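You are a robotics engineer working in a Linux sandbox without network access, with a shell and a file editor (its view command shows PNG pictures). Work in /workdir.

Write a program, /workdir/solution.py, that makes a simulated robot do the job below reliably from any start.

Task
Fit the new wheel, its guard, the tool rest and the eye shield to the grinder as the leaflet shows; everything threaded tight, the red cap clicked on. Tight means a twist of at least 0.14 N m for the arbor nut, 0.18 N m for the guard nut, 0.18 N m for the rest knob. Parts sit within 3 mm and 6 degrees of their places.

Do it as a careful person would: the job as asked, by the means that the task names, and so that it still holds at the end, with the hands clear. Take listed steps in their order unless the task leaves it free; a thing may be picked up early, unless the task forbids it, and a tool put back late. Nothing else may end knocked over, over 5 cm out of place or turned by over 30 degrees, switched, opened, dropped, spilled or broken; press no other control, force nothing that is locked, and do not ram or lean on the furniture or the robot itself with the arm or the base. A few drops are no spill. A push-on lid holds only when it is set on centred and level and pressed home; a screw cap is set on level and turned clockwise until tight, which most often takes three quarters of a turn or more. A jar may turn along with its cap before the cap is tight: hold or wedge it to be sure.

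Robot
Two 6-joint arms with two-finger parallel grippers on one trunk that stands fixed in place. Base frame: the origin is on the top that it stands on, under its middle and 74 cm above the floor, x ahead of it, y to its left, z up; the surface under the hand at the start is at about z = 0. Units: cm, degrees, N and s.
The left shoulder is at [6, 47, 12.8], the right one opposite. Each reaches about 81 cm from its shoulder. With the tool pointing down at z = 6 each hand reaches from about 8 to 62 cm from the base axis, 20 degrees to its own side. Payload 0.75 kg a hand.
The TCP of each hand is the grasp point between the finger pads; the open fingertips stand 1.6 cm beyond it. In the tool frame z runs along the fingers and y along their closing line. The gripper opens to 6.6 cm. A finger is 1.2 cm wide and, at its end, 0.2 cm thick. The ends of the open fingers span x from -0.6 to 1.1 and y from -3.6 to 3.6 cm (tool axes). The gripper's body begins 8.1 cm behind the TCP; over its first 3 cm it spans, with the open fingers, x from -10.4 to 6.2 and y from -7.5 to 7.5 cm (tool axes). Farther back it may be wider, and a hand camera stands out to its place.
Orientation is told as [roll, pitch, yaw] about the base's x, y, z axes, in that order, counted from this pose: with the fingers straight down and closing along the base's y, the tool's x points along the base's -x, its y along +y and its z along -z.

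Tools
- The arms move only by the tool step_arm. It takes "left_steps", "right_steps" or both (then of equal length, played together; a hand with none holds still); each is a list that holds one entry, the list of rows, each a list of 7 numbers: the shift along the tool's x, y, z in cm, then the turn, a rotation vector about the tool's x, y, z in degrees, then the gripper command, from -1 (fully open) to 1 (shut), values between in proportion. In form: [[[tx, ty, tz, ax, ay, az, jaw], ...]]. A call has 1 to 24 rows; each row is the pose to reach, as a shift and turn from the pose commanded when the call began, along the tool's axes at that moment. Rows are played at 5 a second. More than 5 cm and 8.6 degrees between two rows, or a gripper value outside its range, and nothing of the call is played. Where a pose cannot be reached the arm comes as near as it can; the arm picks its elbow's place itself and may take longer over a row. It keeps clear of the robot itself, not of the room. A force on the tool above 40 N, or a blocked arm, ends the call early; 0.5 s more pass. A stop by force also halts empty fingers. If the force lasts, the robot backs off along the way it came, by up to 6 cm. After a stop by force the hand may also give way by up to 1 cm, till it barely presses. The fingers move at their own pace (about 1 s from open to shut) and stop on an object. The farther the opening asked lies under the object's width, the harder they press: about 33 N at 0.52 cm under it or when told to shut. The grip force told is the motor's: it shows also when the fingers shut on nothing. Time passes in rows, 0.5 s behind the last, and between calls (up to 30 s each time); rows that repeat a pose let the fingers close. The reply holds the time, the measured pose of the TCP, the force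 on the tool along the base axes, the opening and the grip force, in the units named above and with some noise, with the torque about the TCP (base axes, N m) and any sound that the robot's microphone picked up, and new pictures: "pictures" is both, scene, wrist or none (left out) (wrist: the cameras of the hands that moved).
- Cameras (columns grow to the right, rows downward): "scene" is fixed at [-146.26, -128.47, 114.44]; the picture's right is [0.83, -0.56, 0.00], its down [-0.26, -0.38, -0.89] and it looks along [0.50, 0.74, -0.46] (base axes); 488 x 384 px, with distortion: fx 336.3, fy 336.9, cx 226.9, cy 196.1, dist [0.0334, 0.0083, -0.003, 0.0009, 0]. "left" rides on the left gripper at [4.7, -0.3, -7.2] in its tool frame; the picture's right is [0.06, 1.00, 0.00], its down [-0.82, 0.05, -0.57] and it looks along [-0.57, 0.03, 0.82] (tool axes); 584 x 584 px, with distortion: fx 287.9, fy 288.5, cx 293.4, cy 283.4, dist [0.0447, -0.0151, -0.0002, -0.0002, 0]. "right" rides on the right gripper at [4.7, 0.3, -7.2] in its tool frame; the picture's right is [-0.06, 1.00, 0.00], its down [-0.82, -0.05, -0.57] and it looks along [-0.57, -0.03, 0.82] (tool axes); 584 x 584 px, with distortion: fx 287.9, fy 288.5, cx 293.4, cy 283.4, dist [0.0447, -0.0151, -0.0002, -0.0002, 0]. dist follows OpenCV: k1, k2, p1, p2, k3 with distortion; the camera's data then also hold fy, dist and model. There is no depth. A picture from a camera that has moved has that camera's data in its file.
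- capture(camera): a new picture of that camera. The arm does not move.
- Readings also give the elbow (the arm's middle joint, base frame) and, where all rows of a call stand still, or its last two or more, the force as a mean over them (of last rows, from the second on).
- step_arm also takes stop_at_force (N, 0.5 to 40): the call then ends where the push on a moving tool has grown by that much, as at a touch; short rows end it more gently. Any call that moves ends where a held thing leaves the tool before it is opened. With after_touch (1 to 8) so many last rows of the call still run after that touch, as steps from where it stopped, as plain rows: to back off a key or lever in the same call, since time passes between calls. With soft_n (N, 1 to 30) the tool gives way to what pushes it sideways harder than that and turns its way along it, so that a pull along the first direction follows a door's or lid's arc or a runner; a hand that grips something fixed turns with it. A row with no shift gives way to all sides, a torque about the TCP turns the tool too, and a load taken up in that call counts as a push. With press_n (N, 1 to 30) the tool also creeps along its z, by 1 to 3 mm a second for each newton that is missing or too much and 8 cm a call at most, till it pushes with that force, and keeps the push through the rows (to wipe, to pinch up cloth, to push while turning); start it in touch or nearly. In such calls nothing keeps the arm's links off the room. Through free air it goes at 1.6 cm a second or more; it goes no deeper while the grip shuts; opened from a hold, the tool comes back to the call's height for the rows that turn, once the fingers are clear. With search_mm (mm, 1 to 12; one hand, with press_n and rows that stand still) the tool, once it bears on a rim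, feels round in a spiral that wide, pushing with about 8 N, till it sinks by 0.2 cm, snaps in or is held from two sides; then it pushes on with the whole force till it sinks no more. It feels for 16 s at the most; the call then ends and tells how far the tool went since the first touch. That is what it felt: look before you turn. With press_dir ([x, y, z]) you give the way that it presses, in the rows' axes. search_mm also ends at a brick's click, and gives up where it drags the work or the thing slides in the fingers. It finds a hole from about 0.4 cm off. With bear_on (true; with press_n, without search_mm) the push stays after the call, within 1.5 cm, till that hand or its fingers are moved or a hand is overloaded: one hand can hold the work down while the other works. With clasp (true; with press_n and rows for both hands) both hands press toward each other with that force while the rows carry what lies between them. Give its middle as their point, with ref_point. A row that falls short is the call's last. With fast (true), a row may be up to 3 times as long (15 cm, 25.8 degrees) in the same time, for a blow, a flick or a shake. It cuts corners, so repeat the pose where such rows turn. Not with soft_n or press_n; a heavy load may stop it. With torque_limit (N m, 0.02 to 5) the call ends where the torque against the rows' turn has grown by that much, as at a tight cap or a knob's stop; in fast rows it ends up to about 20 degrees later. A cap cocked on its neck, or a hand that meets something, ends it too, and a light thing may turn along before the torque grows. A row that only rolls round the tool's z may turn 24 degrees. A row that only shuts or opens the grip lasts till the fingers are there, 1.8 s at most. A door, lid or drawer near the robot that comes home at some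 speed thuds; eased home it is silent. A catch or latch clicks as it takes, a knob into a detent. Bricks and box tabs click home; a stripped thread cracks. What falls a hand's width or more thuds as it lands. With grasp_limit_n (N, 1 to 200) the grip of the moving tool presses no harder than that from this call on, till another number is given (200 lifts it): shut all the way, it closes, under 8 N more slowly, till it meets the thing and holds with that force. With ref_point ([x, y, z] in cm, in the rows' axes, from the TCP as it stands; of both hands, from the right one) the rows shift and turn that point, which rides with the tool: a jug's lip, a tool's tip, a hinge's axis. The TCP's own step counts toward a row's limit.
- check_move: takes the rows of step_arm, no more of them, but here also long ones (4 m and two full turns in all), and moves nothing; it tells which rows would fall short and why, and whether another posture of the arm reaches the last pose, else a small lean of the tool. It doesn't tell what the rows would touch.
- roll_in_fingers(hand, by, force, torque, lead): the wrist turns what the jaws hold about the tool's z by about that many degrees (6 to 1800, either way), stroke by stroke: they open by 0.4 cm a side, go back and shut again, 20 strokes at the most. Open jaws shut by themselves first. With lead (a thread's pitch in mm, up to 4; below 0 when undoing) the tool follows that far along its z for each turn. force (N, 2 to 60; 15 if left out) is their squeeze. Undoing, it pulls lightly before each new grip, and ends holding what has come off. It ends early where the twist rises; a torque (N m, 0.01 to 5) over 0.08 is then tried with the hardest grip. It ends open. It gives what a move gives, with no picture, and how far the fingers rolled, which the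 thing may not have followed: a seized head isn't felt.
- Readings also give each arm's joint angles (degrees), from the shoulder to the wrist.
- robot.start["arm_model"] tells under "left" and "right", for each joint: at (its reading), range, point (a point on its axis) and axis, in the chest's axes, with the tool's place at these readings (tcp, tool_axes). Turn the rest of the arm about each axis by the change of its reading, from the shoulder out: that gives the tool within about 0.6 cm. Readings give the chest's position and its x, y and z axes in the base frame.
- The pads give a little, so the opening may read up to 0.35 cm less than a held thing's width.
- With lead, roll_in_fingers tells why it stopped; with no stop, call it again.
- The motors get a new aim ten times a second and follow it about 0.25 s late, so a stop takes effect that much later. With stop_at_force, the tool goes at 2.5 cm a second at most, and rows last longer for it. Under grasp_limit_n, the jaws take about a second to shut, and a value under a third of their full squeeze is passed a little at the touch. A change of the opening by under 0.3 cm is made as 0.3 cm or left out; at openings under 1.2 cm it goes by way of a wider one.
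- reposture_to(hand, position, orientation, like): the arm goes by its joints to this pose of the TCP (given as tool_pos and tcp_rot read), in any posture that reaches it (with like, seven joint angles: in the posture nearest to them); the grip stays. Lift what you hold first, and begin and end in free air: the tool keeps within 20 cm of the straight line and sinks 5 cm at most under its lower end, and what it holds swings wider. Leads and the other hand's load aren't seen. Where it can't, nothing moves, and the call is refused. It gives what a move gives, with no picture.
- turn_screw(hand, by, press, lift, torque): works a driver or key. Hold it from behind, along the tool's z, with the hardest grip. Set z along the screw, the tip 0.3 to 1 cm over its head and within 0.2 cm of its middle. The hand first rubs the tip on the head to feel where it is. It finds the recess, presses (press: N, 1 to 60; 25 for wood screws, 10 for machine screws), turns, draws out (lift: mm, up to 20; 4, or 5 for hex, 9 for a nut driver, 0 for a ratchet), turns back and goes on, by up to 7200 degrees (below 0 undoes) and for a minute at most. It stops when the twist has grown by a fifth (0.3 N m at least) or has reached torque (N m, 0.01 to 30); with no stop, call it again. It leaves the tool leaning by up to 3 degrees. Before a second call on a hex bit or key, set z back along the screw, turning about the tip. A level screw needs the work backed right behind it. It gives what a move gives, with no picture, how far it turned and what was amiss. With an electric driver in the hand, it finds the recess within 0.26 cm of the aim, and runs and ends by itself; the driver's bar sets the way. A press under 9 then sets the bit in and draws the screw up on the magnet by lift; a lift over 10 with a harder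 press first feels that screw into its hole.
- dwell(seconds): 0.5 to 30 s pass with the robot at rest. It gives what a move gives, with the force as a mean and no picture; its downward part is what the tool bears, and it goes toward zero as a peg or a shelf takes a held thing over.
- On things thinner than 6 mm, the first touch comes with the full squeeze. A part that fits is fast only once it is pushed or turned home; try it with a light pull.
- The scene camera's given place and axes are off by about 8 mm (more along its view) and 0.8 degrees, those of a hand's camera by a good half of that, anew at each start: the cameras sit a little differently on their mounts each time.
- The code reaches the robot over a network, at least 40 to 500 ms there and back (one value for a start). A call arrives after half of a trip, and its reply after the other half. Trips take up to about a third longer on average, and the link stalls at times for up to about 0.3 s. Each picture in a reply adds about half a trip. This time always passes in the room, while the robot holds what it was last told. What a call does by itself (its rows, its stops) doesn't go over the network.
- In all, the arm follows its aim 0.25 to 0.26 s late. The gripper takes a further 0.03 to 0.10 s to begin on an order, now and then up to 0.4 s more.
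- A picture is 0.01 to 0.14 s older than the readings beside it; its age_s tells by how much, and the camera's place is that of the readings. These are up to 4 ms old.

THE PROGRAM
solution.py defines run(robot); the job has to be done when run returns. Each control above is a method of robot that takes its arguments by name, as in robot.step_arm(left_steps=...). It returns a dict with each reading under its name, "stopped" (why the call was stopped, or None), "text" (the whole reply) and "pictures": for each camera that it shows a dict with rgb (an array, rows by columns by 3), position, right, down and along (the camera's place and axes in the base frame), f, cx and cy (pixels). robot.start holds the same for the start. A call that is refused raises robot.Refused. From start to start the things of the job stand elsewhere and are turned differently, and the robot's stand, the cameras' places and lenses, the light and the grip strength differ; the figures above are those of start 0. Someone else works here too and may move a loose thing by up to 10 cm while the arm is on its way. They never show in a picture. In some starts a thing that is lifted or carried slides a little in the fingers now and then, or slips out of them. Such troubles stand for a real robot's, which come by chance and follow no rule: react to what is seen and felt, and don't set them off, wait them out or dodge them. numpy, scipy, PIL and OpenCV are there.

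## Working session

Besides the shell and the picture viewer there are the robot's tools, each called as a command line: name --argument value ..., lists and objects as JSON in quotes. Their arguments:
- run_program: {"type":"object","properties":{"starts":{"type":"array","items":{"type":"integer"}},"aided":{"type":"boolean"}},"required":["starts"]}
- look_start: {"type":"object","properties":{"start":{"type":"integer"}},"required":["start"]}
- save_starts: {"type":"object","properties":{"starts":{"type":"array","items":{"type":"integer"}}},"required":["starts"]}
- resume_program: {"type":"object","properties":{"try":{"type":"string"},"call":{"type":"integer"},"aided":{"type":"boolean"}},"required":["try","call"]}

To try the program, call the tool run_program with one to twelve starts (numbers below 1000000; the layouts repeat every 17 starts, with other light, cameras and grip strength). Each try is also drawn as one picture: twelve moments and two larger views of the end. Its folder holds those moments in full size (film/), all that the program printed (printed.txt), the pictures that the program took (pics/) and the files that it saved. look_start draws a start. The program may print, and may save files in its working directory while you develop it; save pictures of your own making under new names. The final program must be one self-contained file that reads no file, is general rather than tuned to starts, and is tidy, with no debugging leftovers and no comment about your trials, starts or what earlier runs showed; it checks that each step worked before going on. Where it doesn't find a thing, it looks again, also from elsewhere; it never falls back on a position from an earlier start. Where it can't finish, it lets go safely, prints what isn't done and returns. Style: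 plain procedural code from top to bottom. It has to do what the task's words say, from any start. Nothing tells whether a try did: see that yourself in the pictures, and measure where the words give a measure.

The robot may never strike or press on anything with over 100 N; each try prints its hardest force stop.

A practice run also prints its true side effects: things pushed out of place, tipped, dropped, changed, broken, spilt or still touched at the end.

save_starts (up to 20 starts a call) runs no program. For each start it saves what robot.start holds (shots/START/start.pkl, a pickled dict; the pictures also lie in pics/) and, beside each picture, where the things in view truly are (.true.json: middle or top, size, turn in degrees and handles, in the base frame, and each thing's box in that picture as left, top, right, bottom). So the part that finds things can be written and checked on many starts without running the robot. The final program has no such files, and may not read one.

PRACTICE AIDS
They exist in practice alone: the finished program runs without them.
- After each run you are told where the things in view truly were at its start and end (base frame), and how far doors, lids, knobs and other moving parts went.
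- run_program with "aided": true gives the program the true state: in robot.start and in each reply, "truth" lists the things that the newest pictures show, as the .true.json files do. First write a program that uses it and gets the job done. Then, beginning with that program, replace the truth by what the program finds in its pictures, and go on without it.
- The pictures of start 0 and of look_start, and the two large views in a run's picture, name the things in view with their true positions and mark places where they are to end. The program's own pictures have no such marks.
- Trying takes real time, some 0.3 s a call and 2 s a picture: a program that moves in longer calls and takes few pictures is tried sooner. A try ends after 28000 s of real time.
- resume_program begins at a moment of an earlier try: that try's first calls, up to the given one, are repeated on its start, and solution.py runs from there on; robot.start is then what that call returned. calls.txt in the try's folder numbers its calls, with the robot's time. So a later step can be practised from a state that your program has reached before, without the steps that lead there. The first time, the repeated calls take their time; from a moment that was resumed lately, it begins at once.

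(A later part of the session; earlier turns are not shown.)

View /tmp/m_right.png

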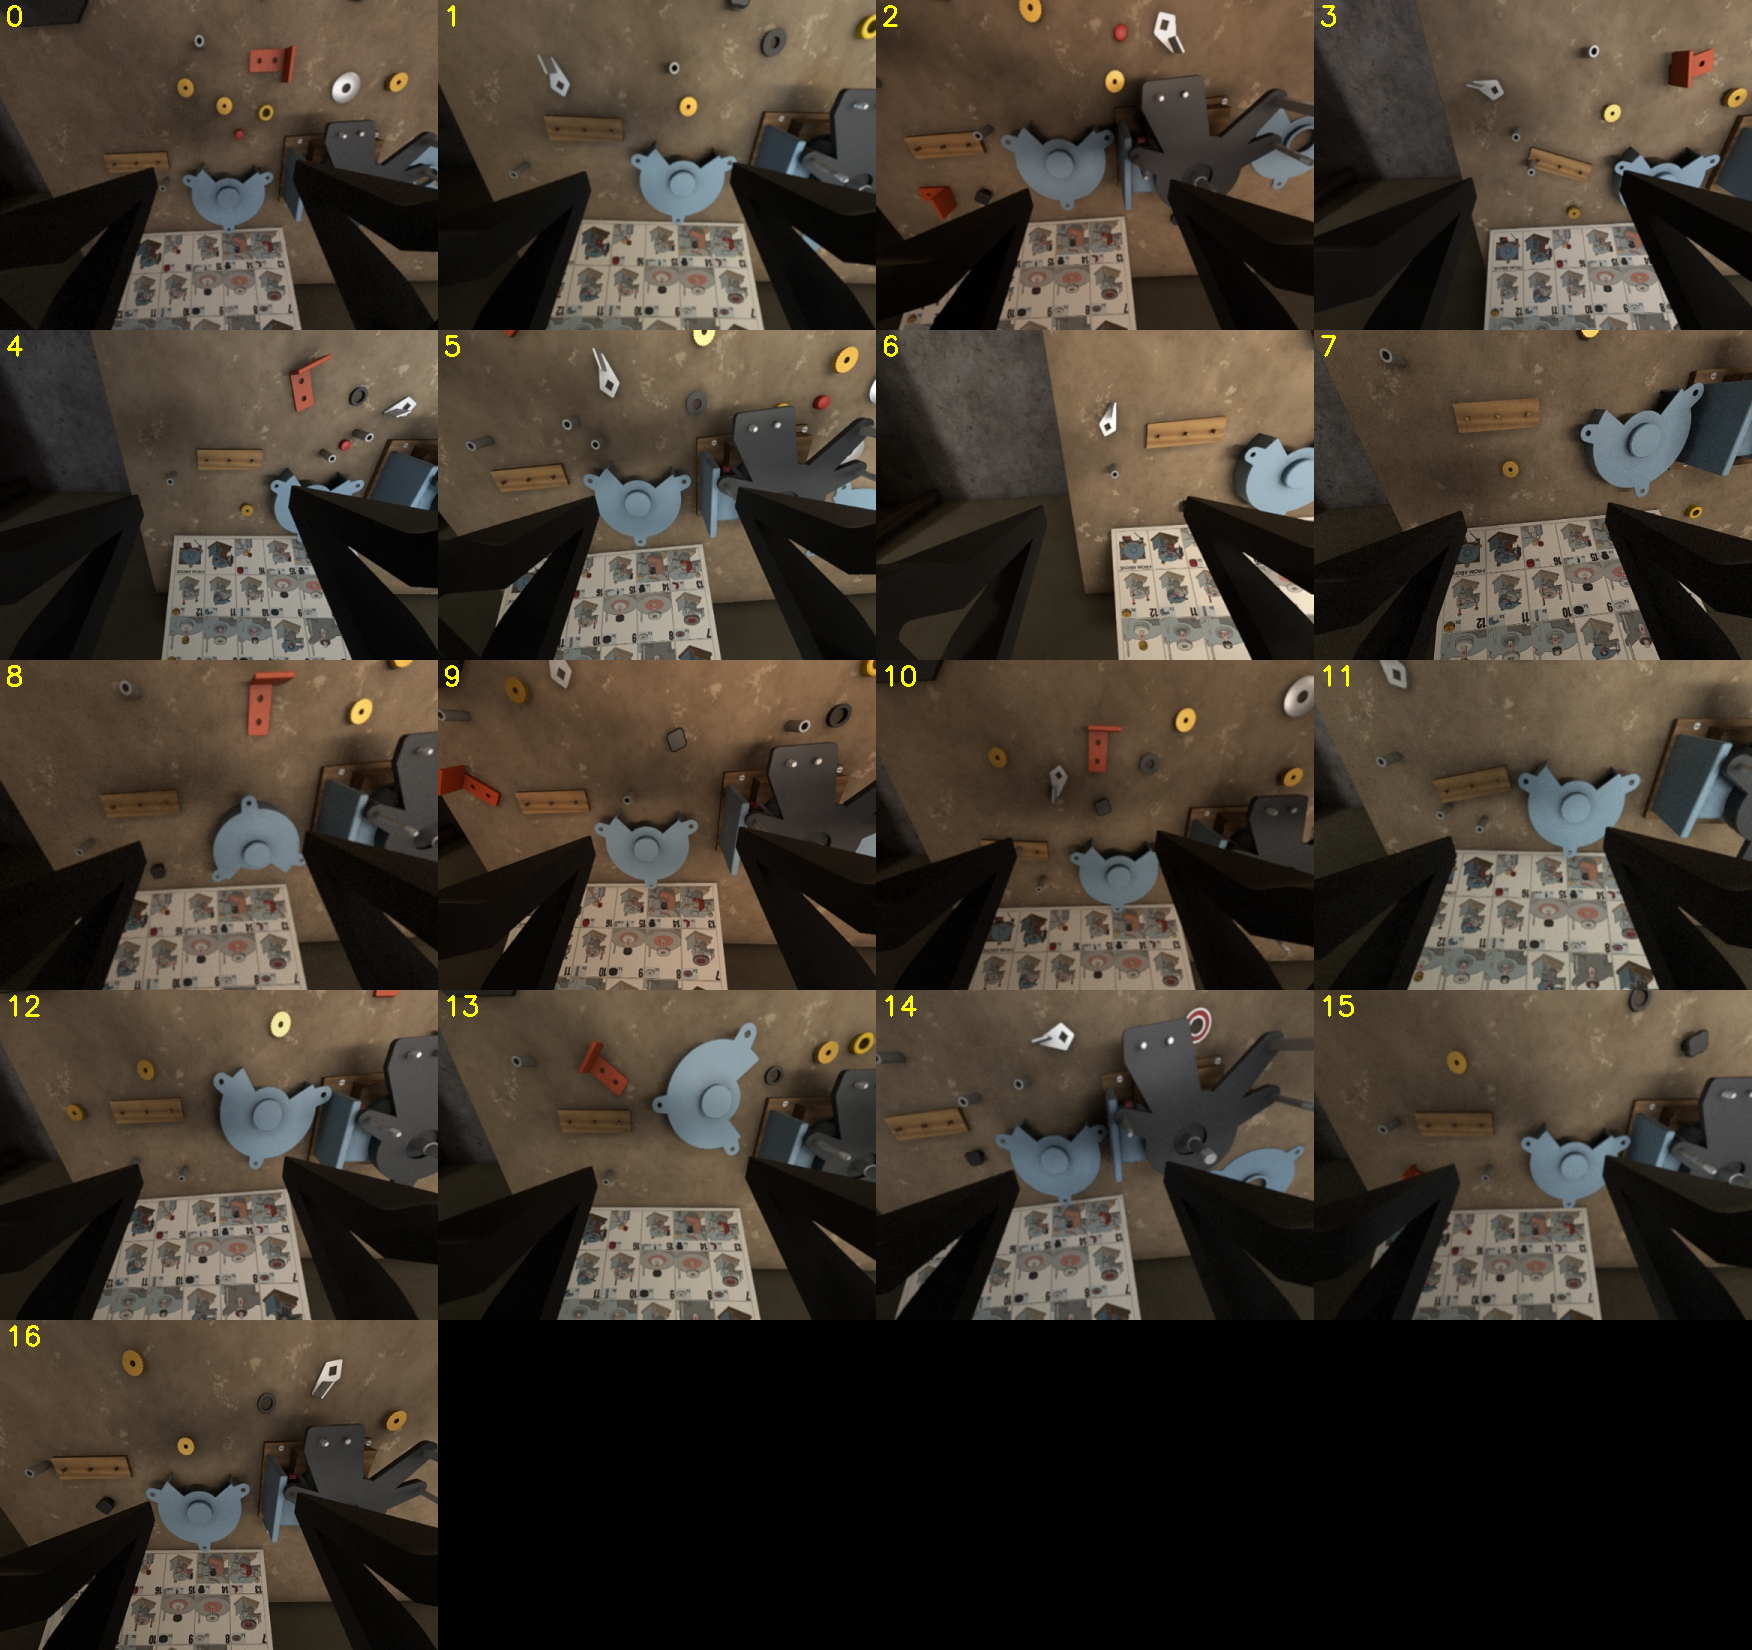

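View /tmp/m_left.png

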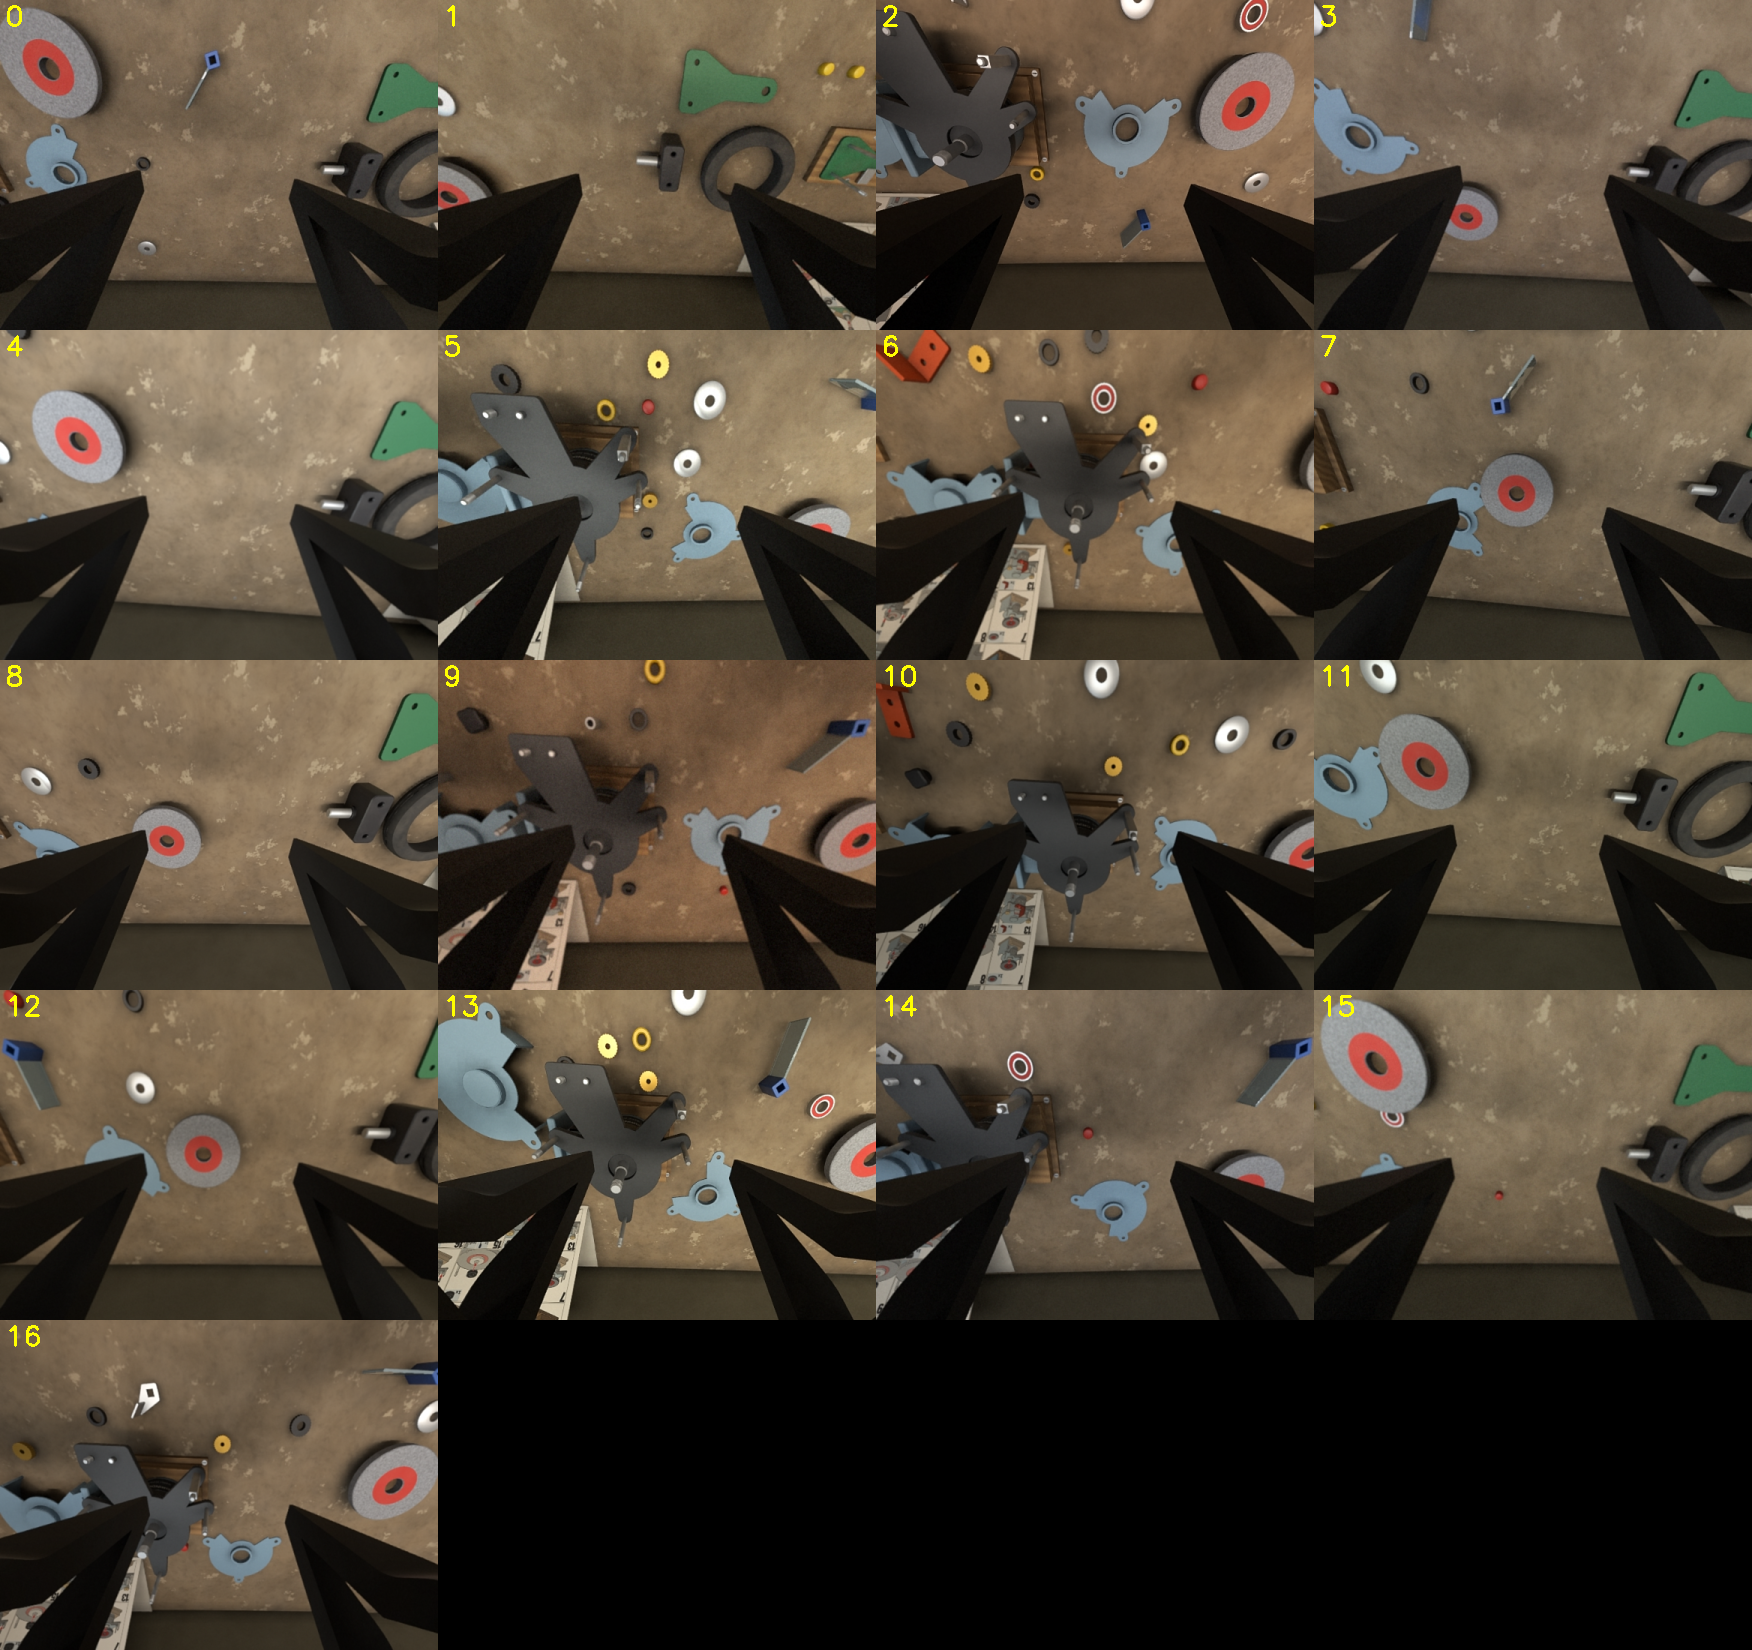

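```bash
mkdir -p /workdir/dev; cd /workdir; cat > dev/base0.py <<'EOF'
import numpy as np, pickle, time
from scipy.spatial.transform import Rotation as Rot
R0=np.diag([-1.,1.,-1.])
def rpy(r,p,y): return Rot.from_euler('xyz',[r,p,y],degrees=True).as_matrix()@R0
S={'last':None,'jaw':{'left':-1.,'right':-1.},'log':[]}
def pose(h):
    r=S['last']; return np.array(r[h+'_tool_pos'],float), rpy(*r[h+'_tcp_rot'])
def keep(r):
    S['last']={**(S['last'] or {}),**r}; S['log'].append(r); return r
def move(robot,h,p,R,jaw=None,step=3.0,astep=7.0,hold=1,pictures=None,**kw):
    if jaw is not None: S['jaw'][h]=jaw
    p0,Ra=pose(h)
    d=Ra.T@(np.array(p,float)-p0); w=Rot.from_matrix(Ra.T@R).as_rotvec(degrees=True)
    n=max(1,int(np.ceil(max(np.linalg.norm(d)/step,np.linalg.norm(w)/astep))))
    if n+hold>24:
        f=(24-hold)/n
        rows=[[*(d*(i+1)/n),*(w*(i+1)/n),S['jaw'][h]] for i in range(24-hold)]
        keep(robot.step_arm(**{h+'_steps':[[list(map(float,x)) for x in rows]]}))
        return move(robot,h,p,R,None,step,astep,hold,pictures,**kw)
    rows=[[*(d*(i+1)/n),*(w*(i+1)/n),S['jaw'][h]] for i in range(n)]
    rows+=[rows[-1]]*hold
    if pictures: kw['pictures']=pictures
    r=keep(robot.step_arm(**{h+'_steps':[[list(map(float,x)) for x in rows]]},**kw))
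    print(h,'to',np.round(p,2),'got',r[h+'_tool_pos'],r[h+'_tcp_rot'],r[h+'_wrist_force'],r['stopped'],'t',r['time'],round(time.time()%10000,1))
    return r
EOF
cat dev/base0.py > solution.py; cat >> solution.py <<'EOF'
def run(robot):
    keep(robot.start)
    print(robot.start.keys()); print(dir(robot))
    print(robot.start.get('truth'))
    r=move(robot,'right',[40,-30,28],rpy(0,-20,0),pictures='wrist')
    print(r['text']); print(r.keys())
    for y in (-14,-24,-34,-44):
        move(robot,'right',[52,y,27],rpy(0,-20,0),pictures='wrist')
    for y in (-44,-34,-24,-14):
        move(robot,'right',[50,y,18],rpy(0,-20,0),pictures='wrist')
    move(robot,'right',[40,-30,34],rpy(0,0,0))
    move(robot,'right',[40,-30,40],rpy(0,0,0))
    move(robot,'right',[42,-4,40],rpy(0,25,0),pictures='wrist')
    move(robot,'right',[32,-4,34],rpy(0,0,0),pictures='wrist')
    move(robot,'right',[40,-24,24],rpy(0,-10,90),pictures='wrist')
    move(robot,'right',[40,-30,40],rpy(0,0,0))
    move(robot,'left',[40,22,26],rpy(0,-10,-90),pictures='wrist')
    r=robot.check_move(left_steps=[[[0,0,100,0,0,0,-1]]]); print(r)
    pickle.dump(S['log'],open('log.pkl','wb'))
EOF
```

```text
(no output)
```

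run_program --starts '[0]' --aided true

```text
start 0: the program ran to its end; ended at 41 s after 17 calls; force stops 0; side effects: none; picture: runs/003_start0/film.png
truly, at the start (base frame, cm): guard back middle [43.6, 15.4, 0.7], turned -164.0 degrees; shaft collar middle [40.6, 32.4, 0.5], turned -14.0 degrees; wheel flange middle [62.2, 29.7, 0.4], turned -133.0 degrees; wheel flange middle [26.5, -2.1, 0.4], turned -116.0 degrees; wheel bush middle [29.3, -15.0, 0.8], turned 111.0 degrees; new grinding wheel middle [25.9, 23.5, 3.8], turned -127.0 degrees; guard sleeve middle [14.5, -16.2, 2.3], turned -147.0 degrees; guard sleeve middle [41.0, -34.6, 2.3], turned 60.0 degrees; guard sleeve middle [19.5, -25.2, 2.3], turned -26.0 degrees; guard hood middle [45.0, -22.1, 3.1], turned -91.0 degrees; tool rest middle [22.8, -15.1, 2.6], turned -92.0 degrees; spark guard middle [42.5, -40.0, 2.1], turned 72.0 degrees; eye shield middle [26.7, 44.2, 2.4], turned 16.0 degrees; arbor nut middle [49.9, 1.3, 0.6], turned -168.0 degrees; guard nut middle [27.8, -22.1, 0.8], turned 156.0 degrees; guard nut middle [26.2, 5.5, 0.8], turned -110.0 degrees
truly, at the end (base frame, cm): guard back middle [43.6, 15.4, 0.7], turned -164.0 degrees; wheel flange middle [62.2, 29.7, 0.4], turned -133.0 degrees; wheel flange middle [26.5, -2.1, 0.4], turned -116.0 degrees; wheel bush middle [29.3, -15.0, 0.8], turned 111.0 degrees; new grinding wheel middle [25.9, 23.5, 3.8], turned -127.0 degrees; guard sleeve middle [41.0, -34.6, 2.3], turned 60.0 degrees; guard sleeve middle [19.5, -25.2, 2.3], turned -26.0 degrees; guard hood middle [45.0, -22.1, 3.1], turned -91.0 degrees; tool rest middle [22.8, -15.1, 2.6], turned -92.0 degrees; spark guard middle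 [42.5, -40.0, 2.1], turned 72.0 degrees; eye shield middle [26.7, 44.2, 2.4], turned 16.0 degrees; arbor nut middle [49.9, 1.3, 0.6], turned -168.0 degrees; guard nut middle [27.8, -22.1, 0.8], turned 156.0 degrees; guard nut middle [26.2, 5.5, 0.8], turned -110.0 degrees; post cap middle [32.7, -19.6, 0.7], turned -155.0 degrees; wheel block middle [25.9, 23.5, 1.5], turned -127.0 degrees
.2
{'stopped': None, 'text': 'left hand would fall short: row 1 (row 1: joint 2 at its end (1 is at the shoulder); short by 45.4 cm and 0.0 degrees; no clear posture reaches the last pose from here)', 'left hand would fall short': 'row 1 (row 1: joint 2 at its end (1 is at the shoulder); short by 45.4 cm and 0.0 degrees; no clear posture reaches the last pose from here)', 'truth': [{'name': 'motor bearing', 'centre': [11.0, 31.2, 0.6], 'size': [3.5, 3.5, 1.1], 'yaw': -14.0, 'tilt': 0, 'foot_top_z': [0.0, 1.1]}, {'name': 'guard back', 'centre': [43.6, 15.4, 0.7], 'size': [16.9, 14.6, 1.3], 'yaw': -164.0, 'tilt': 0, 'foot_top_z': [0.0, 1.3]}, {'name': 'wheel flange', 'centre': [62.2, 29.7, 0.4], 'size': [4.4, 4.4, 0.8], 'yaw': -133.0, 'tilt': 0, 'foot_top_z': [0.0, 0.8]}, {'name': 'wheel flange', 'centre': [26.5, -2.1, 0.4], 'size': [4.4, 4.4, 0.8], 'yaw': -116.0, 'tilt': 0, 'foot_top_z': [0.0, 0.8]}, {'name': 'wheel bush', 'centre': [29.3, -15.0, 0.8], 'size': [2.5, 2.5, 1.6], 'yaw': 111.0, 'tilt': 0, 'foot_top_z': [0.0, 1.6]}, {'name': 'new grinding wheel', 'centre': [25.9, 23.5, 3.8], 'size': [12.5, 12.5, 1.6], 'yaw': -127.0, 'tilt': 0, 'foot_top_z': [3.0, 4.6]}, {'name': 'guard sleeve', 'centre': [14.5, -16.2, 2.3], 'size': [1.3, 1.3, 4.5], 'yaw': -147.0, 'tilt': 0, 'foot_top_z': [0.0, 4.5]}, {'name': 'guard sleeve', 'centre': [41.0, -34.6, 2.3], 'size': [1.3, 1.3, 4.5], 'yaw': 60.0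, 'tilt': 0, 'foot_top_z': [0.0, 4.5]}, {'name': 'guard sleeve', 'centre': [19.5, -25.2, 2.3], 'size': [1.3, 1.3, 4.5], 'yaw': -26.0, 'tilt': 0, 'foot_top_z': [0.0, 4.5]}, {'name': 'guard hood', 'centre': [45.0, -22.1, 3.1], 'size': [16.9, 14.6, 6.1], 'yaw': -91.0, 'tilt': 0, 'foot_top_z': [0.0, 6.1]}, {'name': 'tool rest', 'centre': [22.8, -15.1, 2.6], 'size': [5.7, 4.3, 5.2], 'yaw': -92.0, 'tilt': 0, 'foot_top_z': [0.0, 5.2]}, {'name': 'spark guard', 'centre': [42.5, -40.0, 2.1], 'size': [3.6, 3.6, 4.2], 'yaw': 72.0, 'tilt': 0, 'foot_top_z': [0.0, 4.2]}, {'name': 'eye shield', 'centre': [26.7, 44.2, 2.4], 'size': [5.6, 6.5, 4.8], 'yaw': 16.0, 'tilt': 0, 'foot_top_z': [0.0, 4.8]}, {'name': 'arbor nut', 'centre': [49.9, 1.3, 0.6], 'size': [3.0, 3.0, 1.2], 'yaw': -168.0, 'tilt': 0, 'foot_top_z': [0.0, 1.2]}, {'name': 'guard nut', 'centre': [27.8, -22.1, 0.8], 'size': [2.6, 2.6, 1.6], 'yaw': 156.0, 'tilt': 0, 'foot_top_z': [0.0, 1.6]}, {'name': 'guard nut', 'centre': [26.2, 5.5, 0.8], 'size': [2.6, 2.6, 1.6], 'yaw': -110.0, 'tilt': 0, 'foot_top_z': [0.0, 1.6]}], 'pictures': {}}
```

```bash
cd /workdir; ls runs/003_start0 runs/003_start0/*/; cut -c1-300 runs/003_start0/printed.txt; cat runs/003_start0/calls.txt | cut -c1-200
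```

```text
runs/003_start0:
calls.txt
film
film.png
log.pkl
pics
printed.txt
solution.py

runs/003_start0/film/:
00_0s.png
01_5s.png
02_5s.png
03_12s.png
04_18s.png
05_18s.png
06_24s.png
07_24s.png
08_32s.png
09_40s.png
10_40s.png
11_41s.png

runs/003_start0/pics/:
000_left.json
000_left.png
000_right.json
000_right.png
000_scene.json
000_scene.png
001_right.json
001_right.png
002_right.json
002_right.png
004_right.json
004_right.png
005_right.json
005_right.png
006_right.json
006_right.png
008_right.json
008_right.png
009_right.json
009_right.png
010_right.json
010_right.png
012_right.json
012_right.png
016_right.json
016_right.png
017_right.json
017_right.png
018_right.json
018_right.png
021_left.json
021_left.png
dict_keys(['stopped', 'text', 'time', 'left_tool_pos', 'left_tcp_rot', 'left_wrist_force', 'left_ft_torque', 'left_gripper_width', 'left_finger_force', 'left_joint angles', 'left_elbow', 'right_tool_pos', 'right_tcp_rot', 'right_wrist_force', 'right_ft_torque', 'right_gripper_width', 'right_finger_f
['Refused', '__class__', '__delattr__', '__dict__', '__dir__', '__doc__', '__eq__', '__firstlineno__', '__format__', '__ge__', '__getattr__', '__getattribute__', '__getstate__', '__gt__', '__hash__', '__init__', '__init_subclass__', '__le__', '__lt__', '__module__', '__ne__', '__new__', '__reduce__'
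[{'name': 'guard back', 'centre': [43.6, 15.4, 0.7], 'size': [16.9, 14.6, 1.3], 'yaw': -164.0, 'tilt': 0, 'foot_top_z': [0.0, 1.3]}, {'name': 'shaft collar', 'centre': [40.6, 32.4, 0.5], 'size': [2.5, 2.5, 1.0], 'yaw': -14.0, 'tilt': 0, 'foot_top_z': [0.0, 1.0]}, {'name': 'wheel flange', 'centre': [
right to [ 40 -30  28] got [40.06, -29.92, 27.51] [-0.2, -18.5, -0.2] [5.5, 4.7, 2.9] None t 2.2 6540.2
time: 2.2
left_tool_pos: [30.08, 47.02, 33.74]
left_tcp_rot: [0.2, 0.3, -0.2]
left_wrist_force: [1.9, 0.5, 1.0]
left_ft_torque: [-0.05, 0.01, 0.02]
left_gripper_width: 6.6
left_finger_force: 0.0
left_joint angles: [0.2, -18.6, 0.0, 87.9, -0.3, 111.0, -0.2]
left_elbow: [2.1, 47.0, 43.08]
right_tool_pos: [40.06, -29.92, 27.51]
right_tcp_rot: [-0.2, -18.5, -0.2]
right_wrist_force: [5.5, 4.7, 2.9]
right_ft_torque: [-0.09, 0.14, -0.04]
right_gripper_width: 6.6
right_finger_force: 0.1
right_joint angles: [31.8, -6.0, 0.0, 89.8, -10.0, 80.6, 32.3]
right_elbow: [8.4, -45.5, 43.3]
right joints allow a turn about the tool's z of: [140.0, -200.0]
chest position: [0.0, 0.01, 12.81]
chest axes: [[1.0, 0.0, 0.0], [0.0, 1.0, 0.0], [0.0, 0.0, 1.0]]
dict_keys(['stopped', 'text', 'time', 'left_tool_pos', 'left_tcp_rot', 'left_wrist_force', 'left_ft_torque', 'left_gripper_width', 'left_finger_force', 'left_joint angles', 'left_elbow', 'right_tool_pos', 'right_tcp_rot', 'right_wrist_force', 'right_ft_torque', 'right_gripper_width', 'right_finger_f
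right to [ 52 -14  27] got [51.62, -14.3, 28.05] [0.9, -21.5, -0.2] [-3.2, -2.1, -0.5] None t 5.1 6544.8
right to [ 52 -24  27] got [52.54, -23.41, 25.48] [-1.3, -18.5, 0.4] [9.5, 6.9, 4.6] None t 7.2 6549.1
right to [ 52 -34  27] got [52.11, -34.22, 27.03] [0.5, -19.5, -0.3] [8.2, 2.6, 4.4] None t 9.4 6553.0
right to [ 52 -44  27] got [51.9, -44.05, 27.06] [0.8, -20.0, -0.1] [8.3, 1.1, 2.9] None t 11.6 6556.4
right to [ 50 -44  18] got [50.22, -44.23, 17.89] [0.0, -20.2, 0.2] [7.4, 0.2, 0.7] None t 13.7 6560.3
right to [ 50 -34  18] got [49.65, -34.18, 19.05] [-0.2, -21.7, -0.1] [-5.5, -2.8, -3.1] None t 15.9 6563.1
right to [ 50 -24  18] got [49.99, -23.96, 18.12] [-0.1, -20.0, -0.1] [-6.7, -4.3, -1.8] None t 18.1 6566.0
right to [ 50 -14  18] got [50.08, -13.91, 17.81] [-0.2, -19.9, 0.0] [-6.8, -6.3, -2.9] None t 20.4 6568.8
right to [ 40 -30  34] got [40.57, -29.76, 32.61] [-0.7, 1.4, 0.1] [1.4, 0.9, -3.3] None t 23.6 6571.7
right to [ 40 -30  40] got [39.51, -30.24, 38.82] [1.3, -2.3, 0.2] [-7.9, -4.0, -10.8] None t 25.3 6573.9
right to [42 -4 40] got [39.68, -29.99, 38.67] [1.4, -2.3, 0.1] [-8.9, -4.4, -13.1] None t 26.4 6575.8
right to [32 -4 34] got [37.04, -21.06, 37.02] [1.4, -1.8, 0.3] [-7.9, -8.0, -13.1] None t 28.5 6578.4
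right to [ 40 -24  24] got [39.67, -24.35, 22.88] [2.4, -8.4, 89.4] [6.9, 4.1, 2.1] None t 32.5 6582.4
right to [ 40 -30  40] got [39.67, -29.42, 38.97] [1.9, -3.2, 10.0] [-7.1, -2.5, -10.4] None t 36.0 6584.6
left to [40 22 26] got [39.98, 22.24, 26.07] [-0.2, -9.4, -89.6] [-7.4, 5.0, -3.5] None t 39.8 6588.2
{'stopped': None, 'text': 'left hand would fall short: row 1 (row 1: joint 2 at its end (1 is at the shoulder); short by 45.4 cm and 0.0 degrees; no clear posture reaches the last pose from here)', 'left hand would fall short': 'row 1 (row 1: joint 2 at its end (1 is at the shoulder); short by 45.4 
1 2.2 s step_arm
2 5.1 s step_arm
3 7.2 s step_arm
4 9.4 s step_arm
5 11.6 s step_arm
6 13.7 s step_arm
7 15.9 s step_arm
8 18.1 s step_arm
9 20.4 s step_arm
10 23.6 s step_arm
11 25.3 s step_arm
12 26.4 s step_arm
13 28.5 s step_arm
14 32.5 s step_arm
15 36.0 s step_arm
16 39.8 s step_arm
17 40.5 s check_move
```

View /workdir/runs/003_start0/film.png

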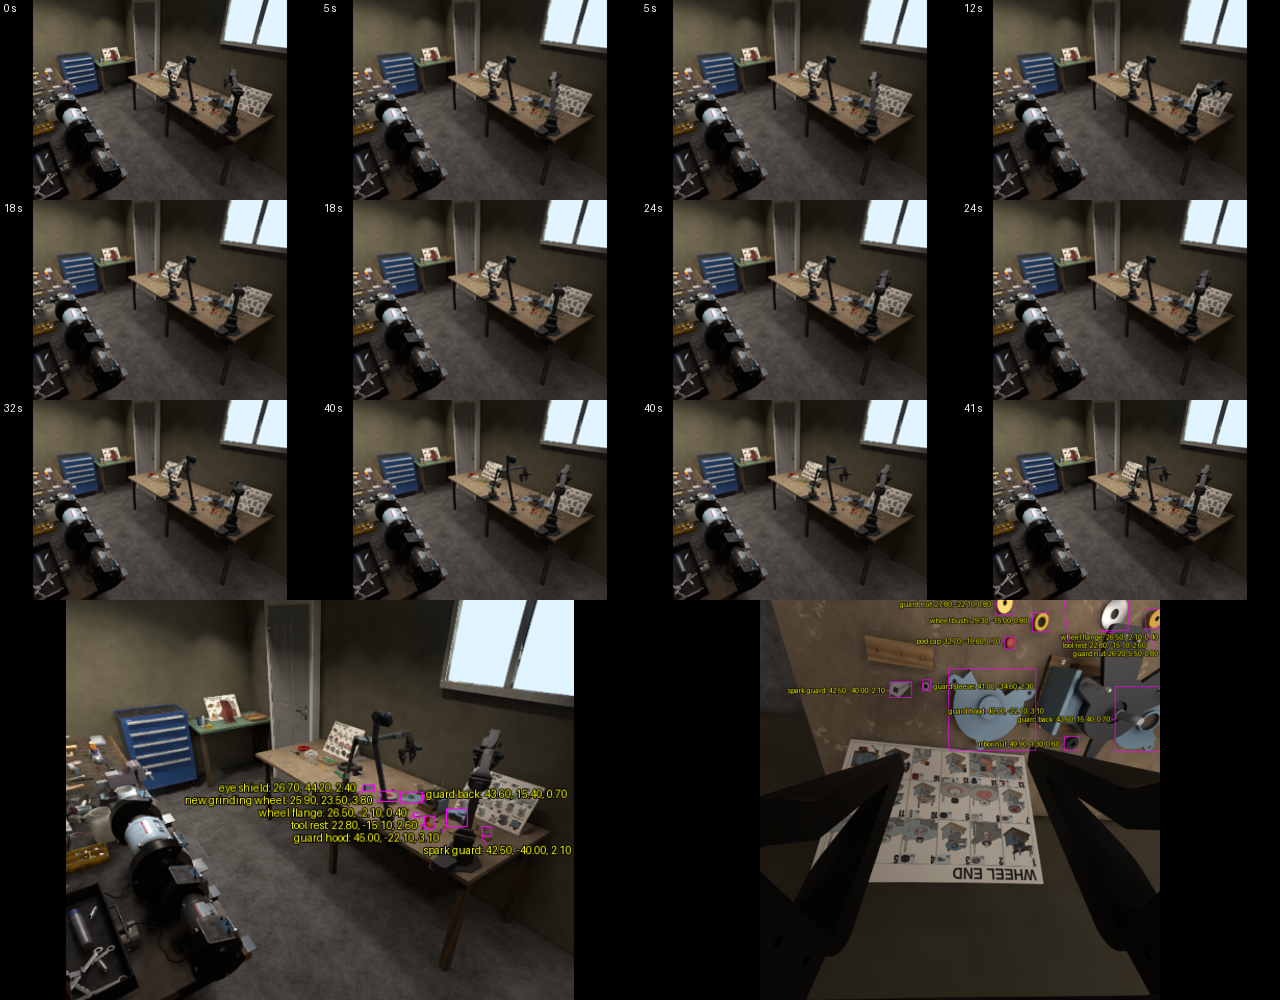

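```bash
cd /workdir; cat > dev/mont.py <<'EOF'
import cv2,sys,numpy as np
def mont(files,out,cols=3,rot=False,scale=1.0,gamma=1.0,crop=None):
    ims=[]
    for f in files:
        im=cv2.imread(f) if isinstance(f,str) else f.copy()
        if crop: im=im[crop[1]:crop[3],crop[0]:crop[2]]
        if rot: im=im[::-1,::-1].copy()
        if gamma!=1: im=(255*(im/255.)**gamma).astype(np.uint8)
        if scale!=1: im=cv2.resize(im,None,fx=scale,fy=scale,interpolation=cv2.INTER_CUBIC if scale>1 else cv2.INTER_AREA)
        im=np.ascontiguousarray(im)
        if isinstance(f,str): cv2.putText(im,f.split('/')[-1][:-4],(3,14),0,0.45,(0,255,255),1)
        ims.append(im)
    H=max(i.shape[0] for i in ims); W=max(i.shape[1] for i in ims)
    ims=[cv2.copyMakeBorder(i,0,H-i.shape[0],0,W-i.shape[1],0) for i in ims]
    cols=min(cols,len(ims))
    while len(ims)%cols: ims.append(np.zeros_like(ims[0]))
    cv2.imwrite(out,np.vstack([np.hstack(ims[i:i+cols]) for i in range(0,len(ims),cols)]))
if __name__=='__main__':
    import argparse
    a=argparse.ArgumentParser(); a.add_argument('files',nargs='+'); a.add_argument('-o',default='/tmp/m.png'); a.add_argument('-c',type=int,default=3); a.add_argument('-r',action='store_true'); a.add_argument('-s',type=float,default=1); a.add_argument('-g',type=float,default=1); a.add_argument('--crop',type=int,nargs=4)
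    a=a.parse_args(); mont(a.files,a.o,a.c,a.r,a.s,a.g,a.crop)
EOF
P=runs/003_start0/pics; python3 dev/mont.py -r -g 0.8 $P/002_right.png $P/004_right.png $P/005_right.png $P/008_right.png $P/009_right.png $P/010_right.png -o /tmp/m1.png;  python3 dev/mont.py -r -g 0.7 $P/016_right.png $P/017_right.png $P/018_right.png $P/021_left.png -c 2 -o /tmp/m2.png
```

```text
(no output)
```

View /tmp/m1.png

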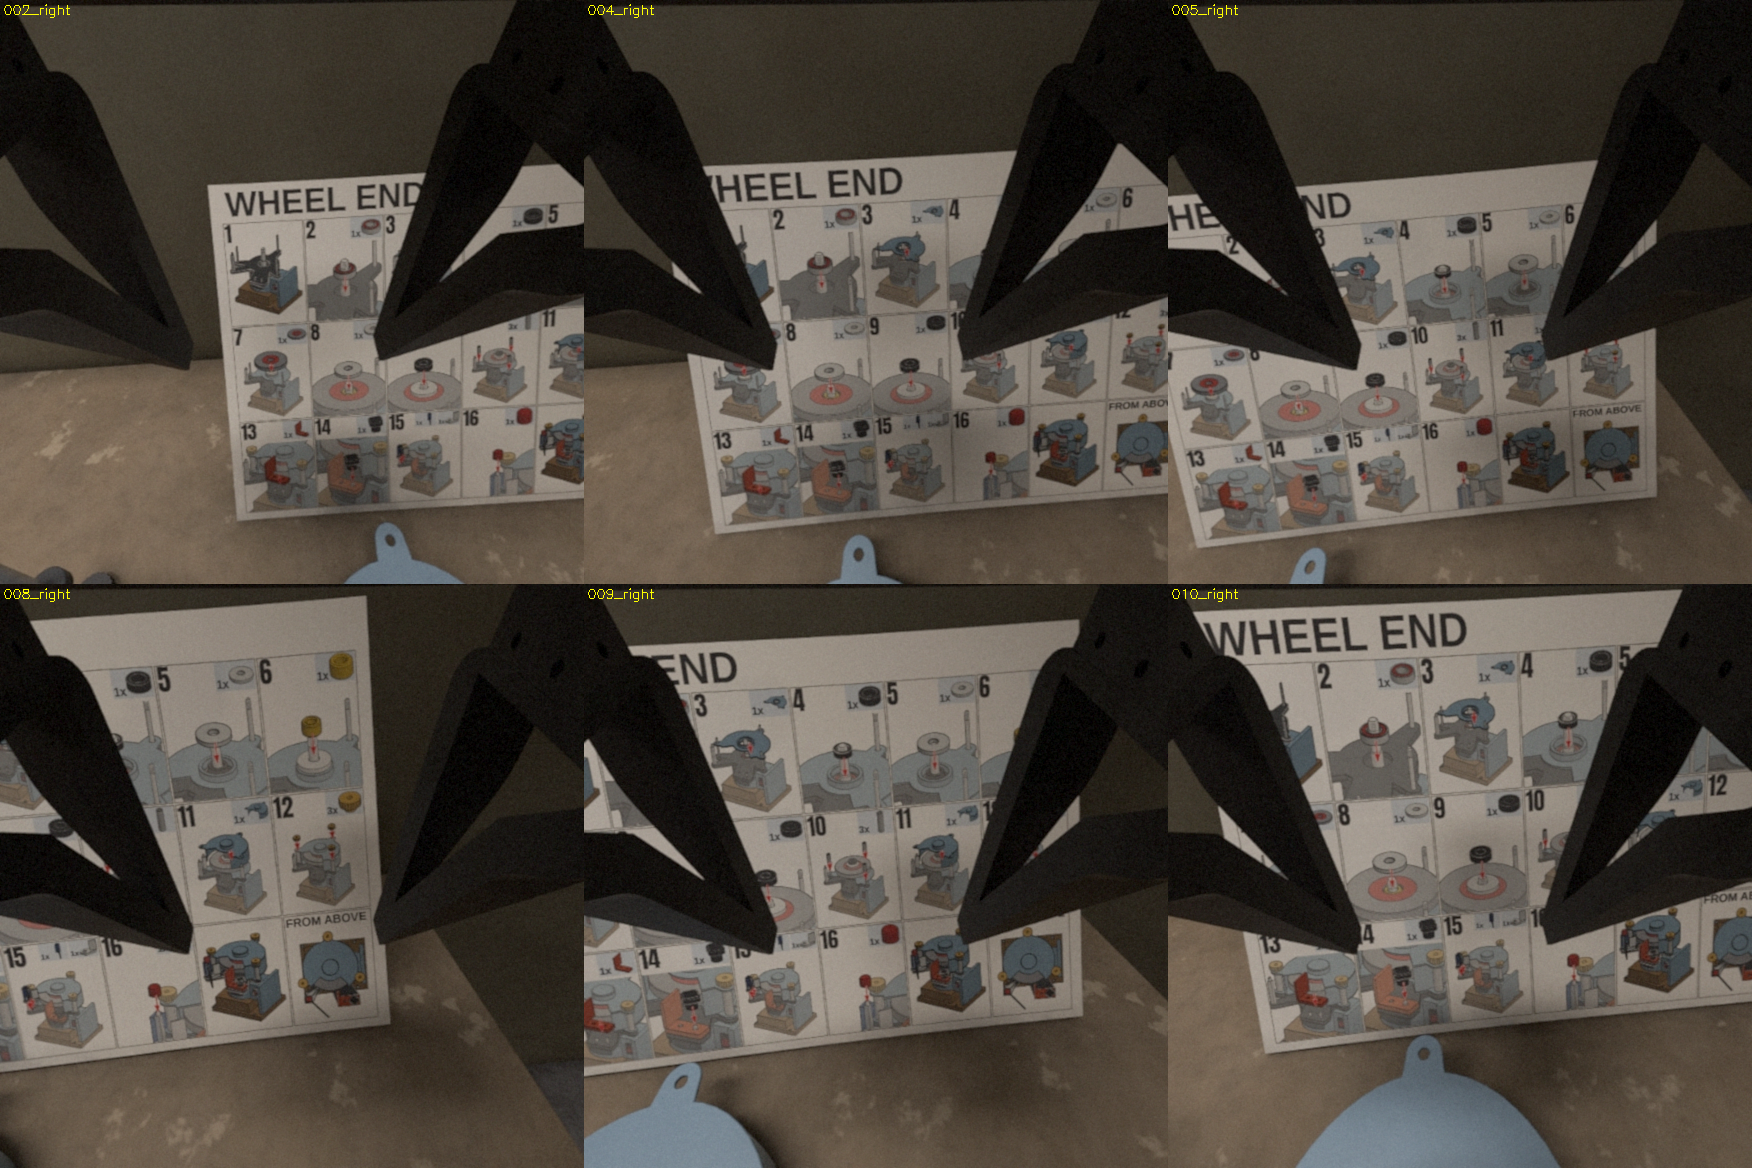

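View /tmp/m2.png

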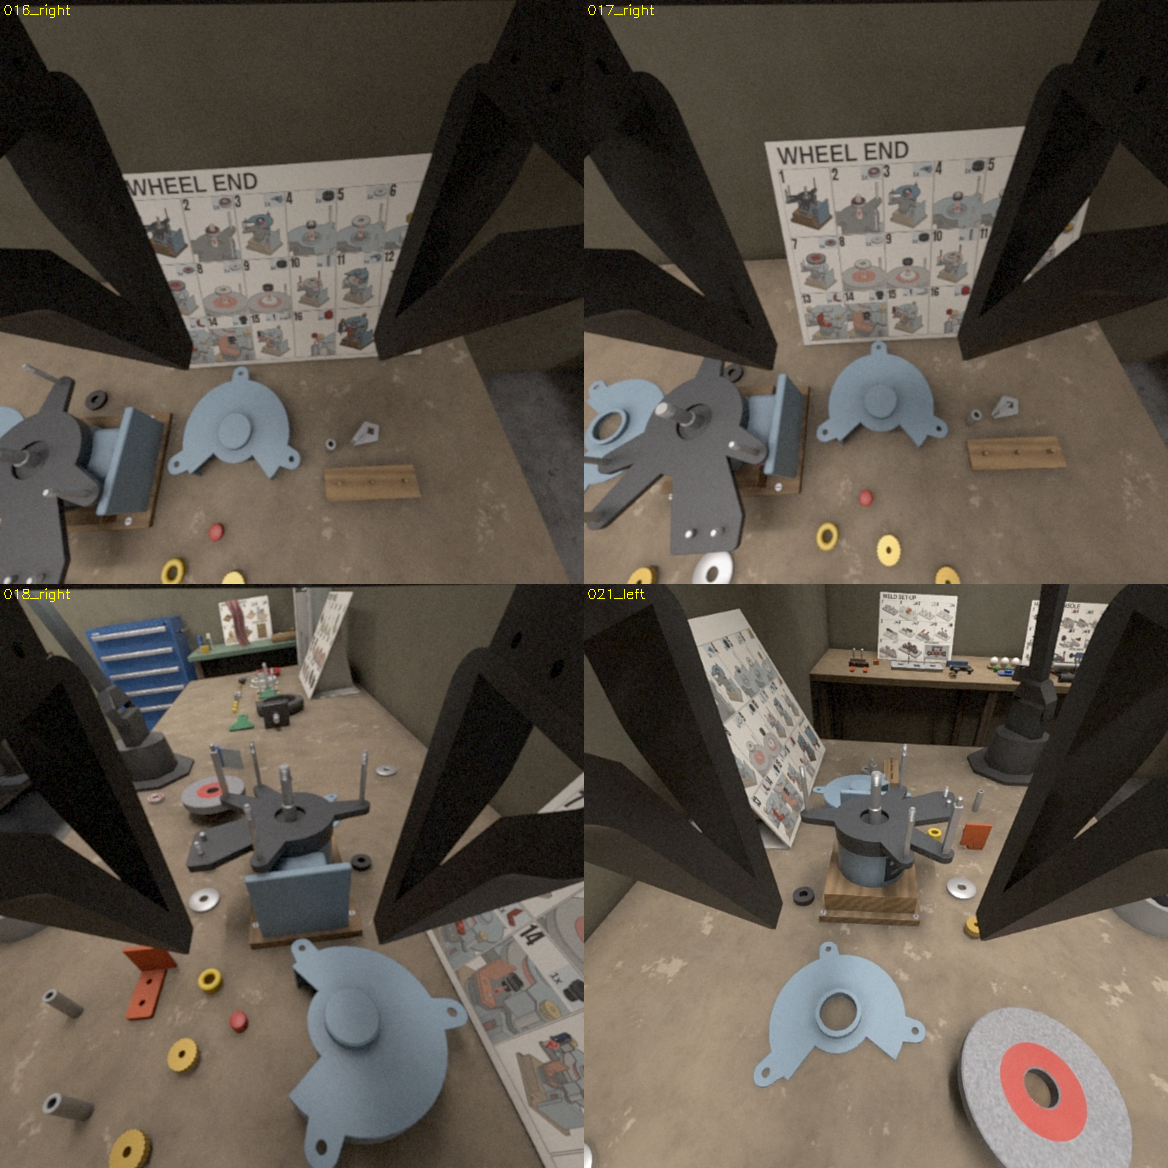

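```bash
cd /workdir; P=runs/003_start0/pics; python3 dev/mont.py -g 0.7 -s 4 --crop 200 240 420 450 $P/018_right.png $P/021_left.png -c 2 -o /tmp/m1.png; python3 dev/mont.py -g 0.7 -s 3 --crop 330 0 584 260  $P/017_right.png $P/016_right.png -c 2 -o /tmp/m2.png
```

```text
(no output)
```

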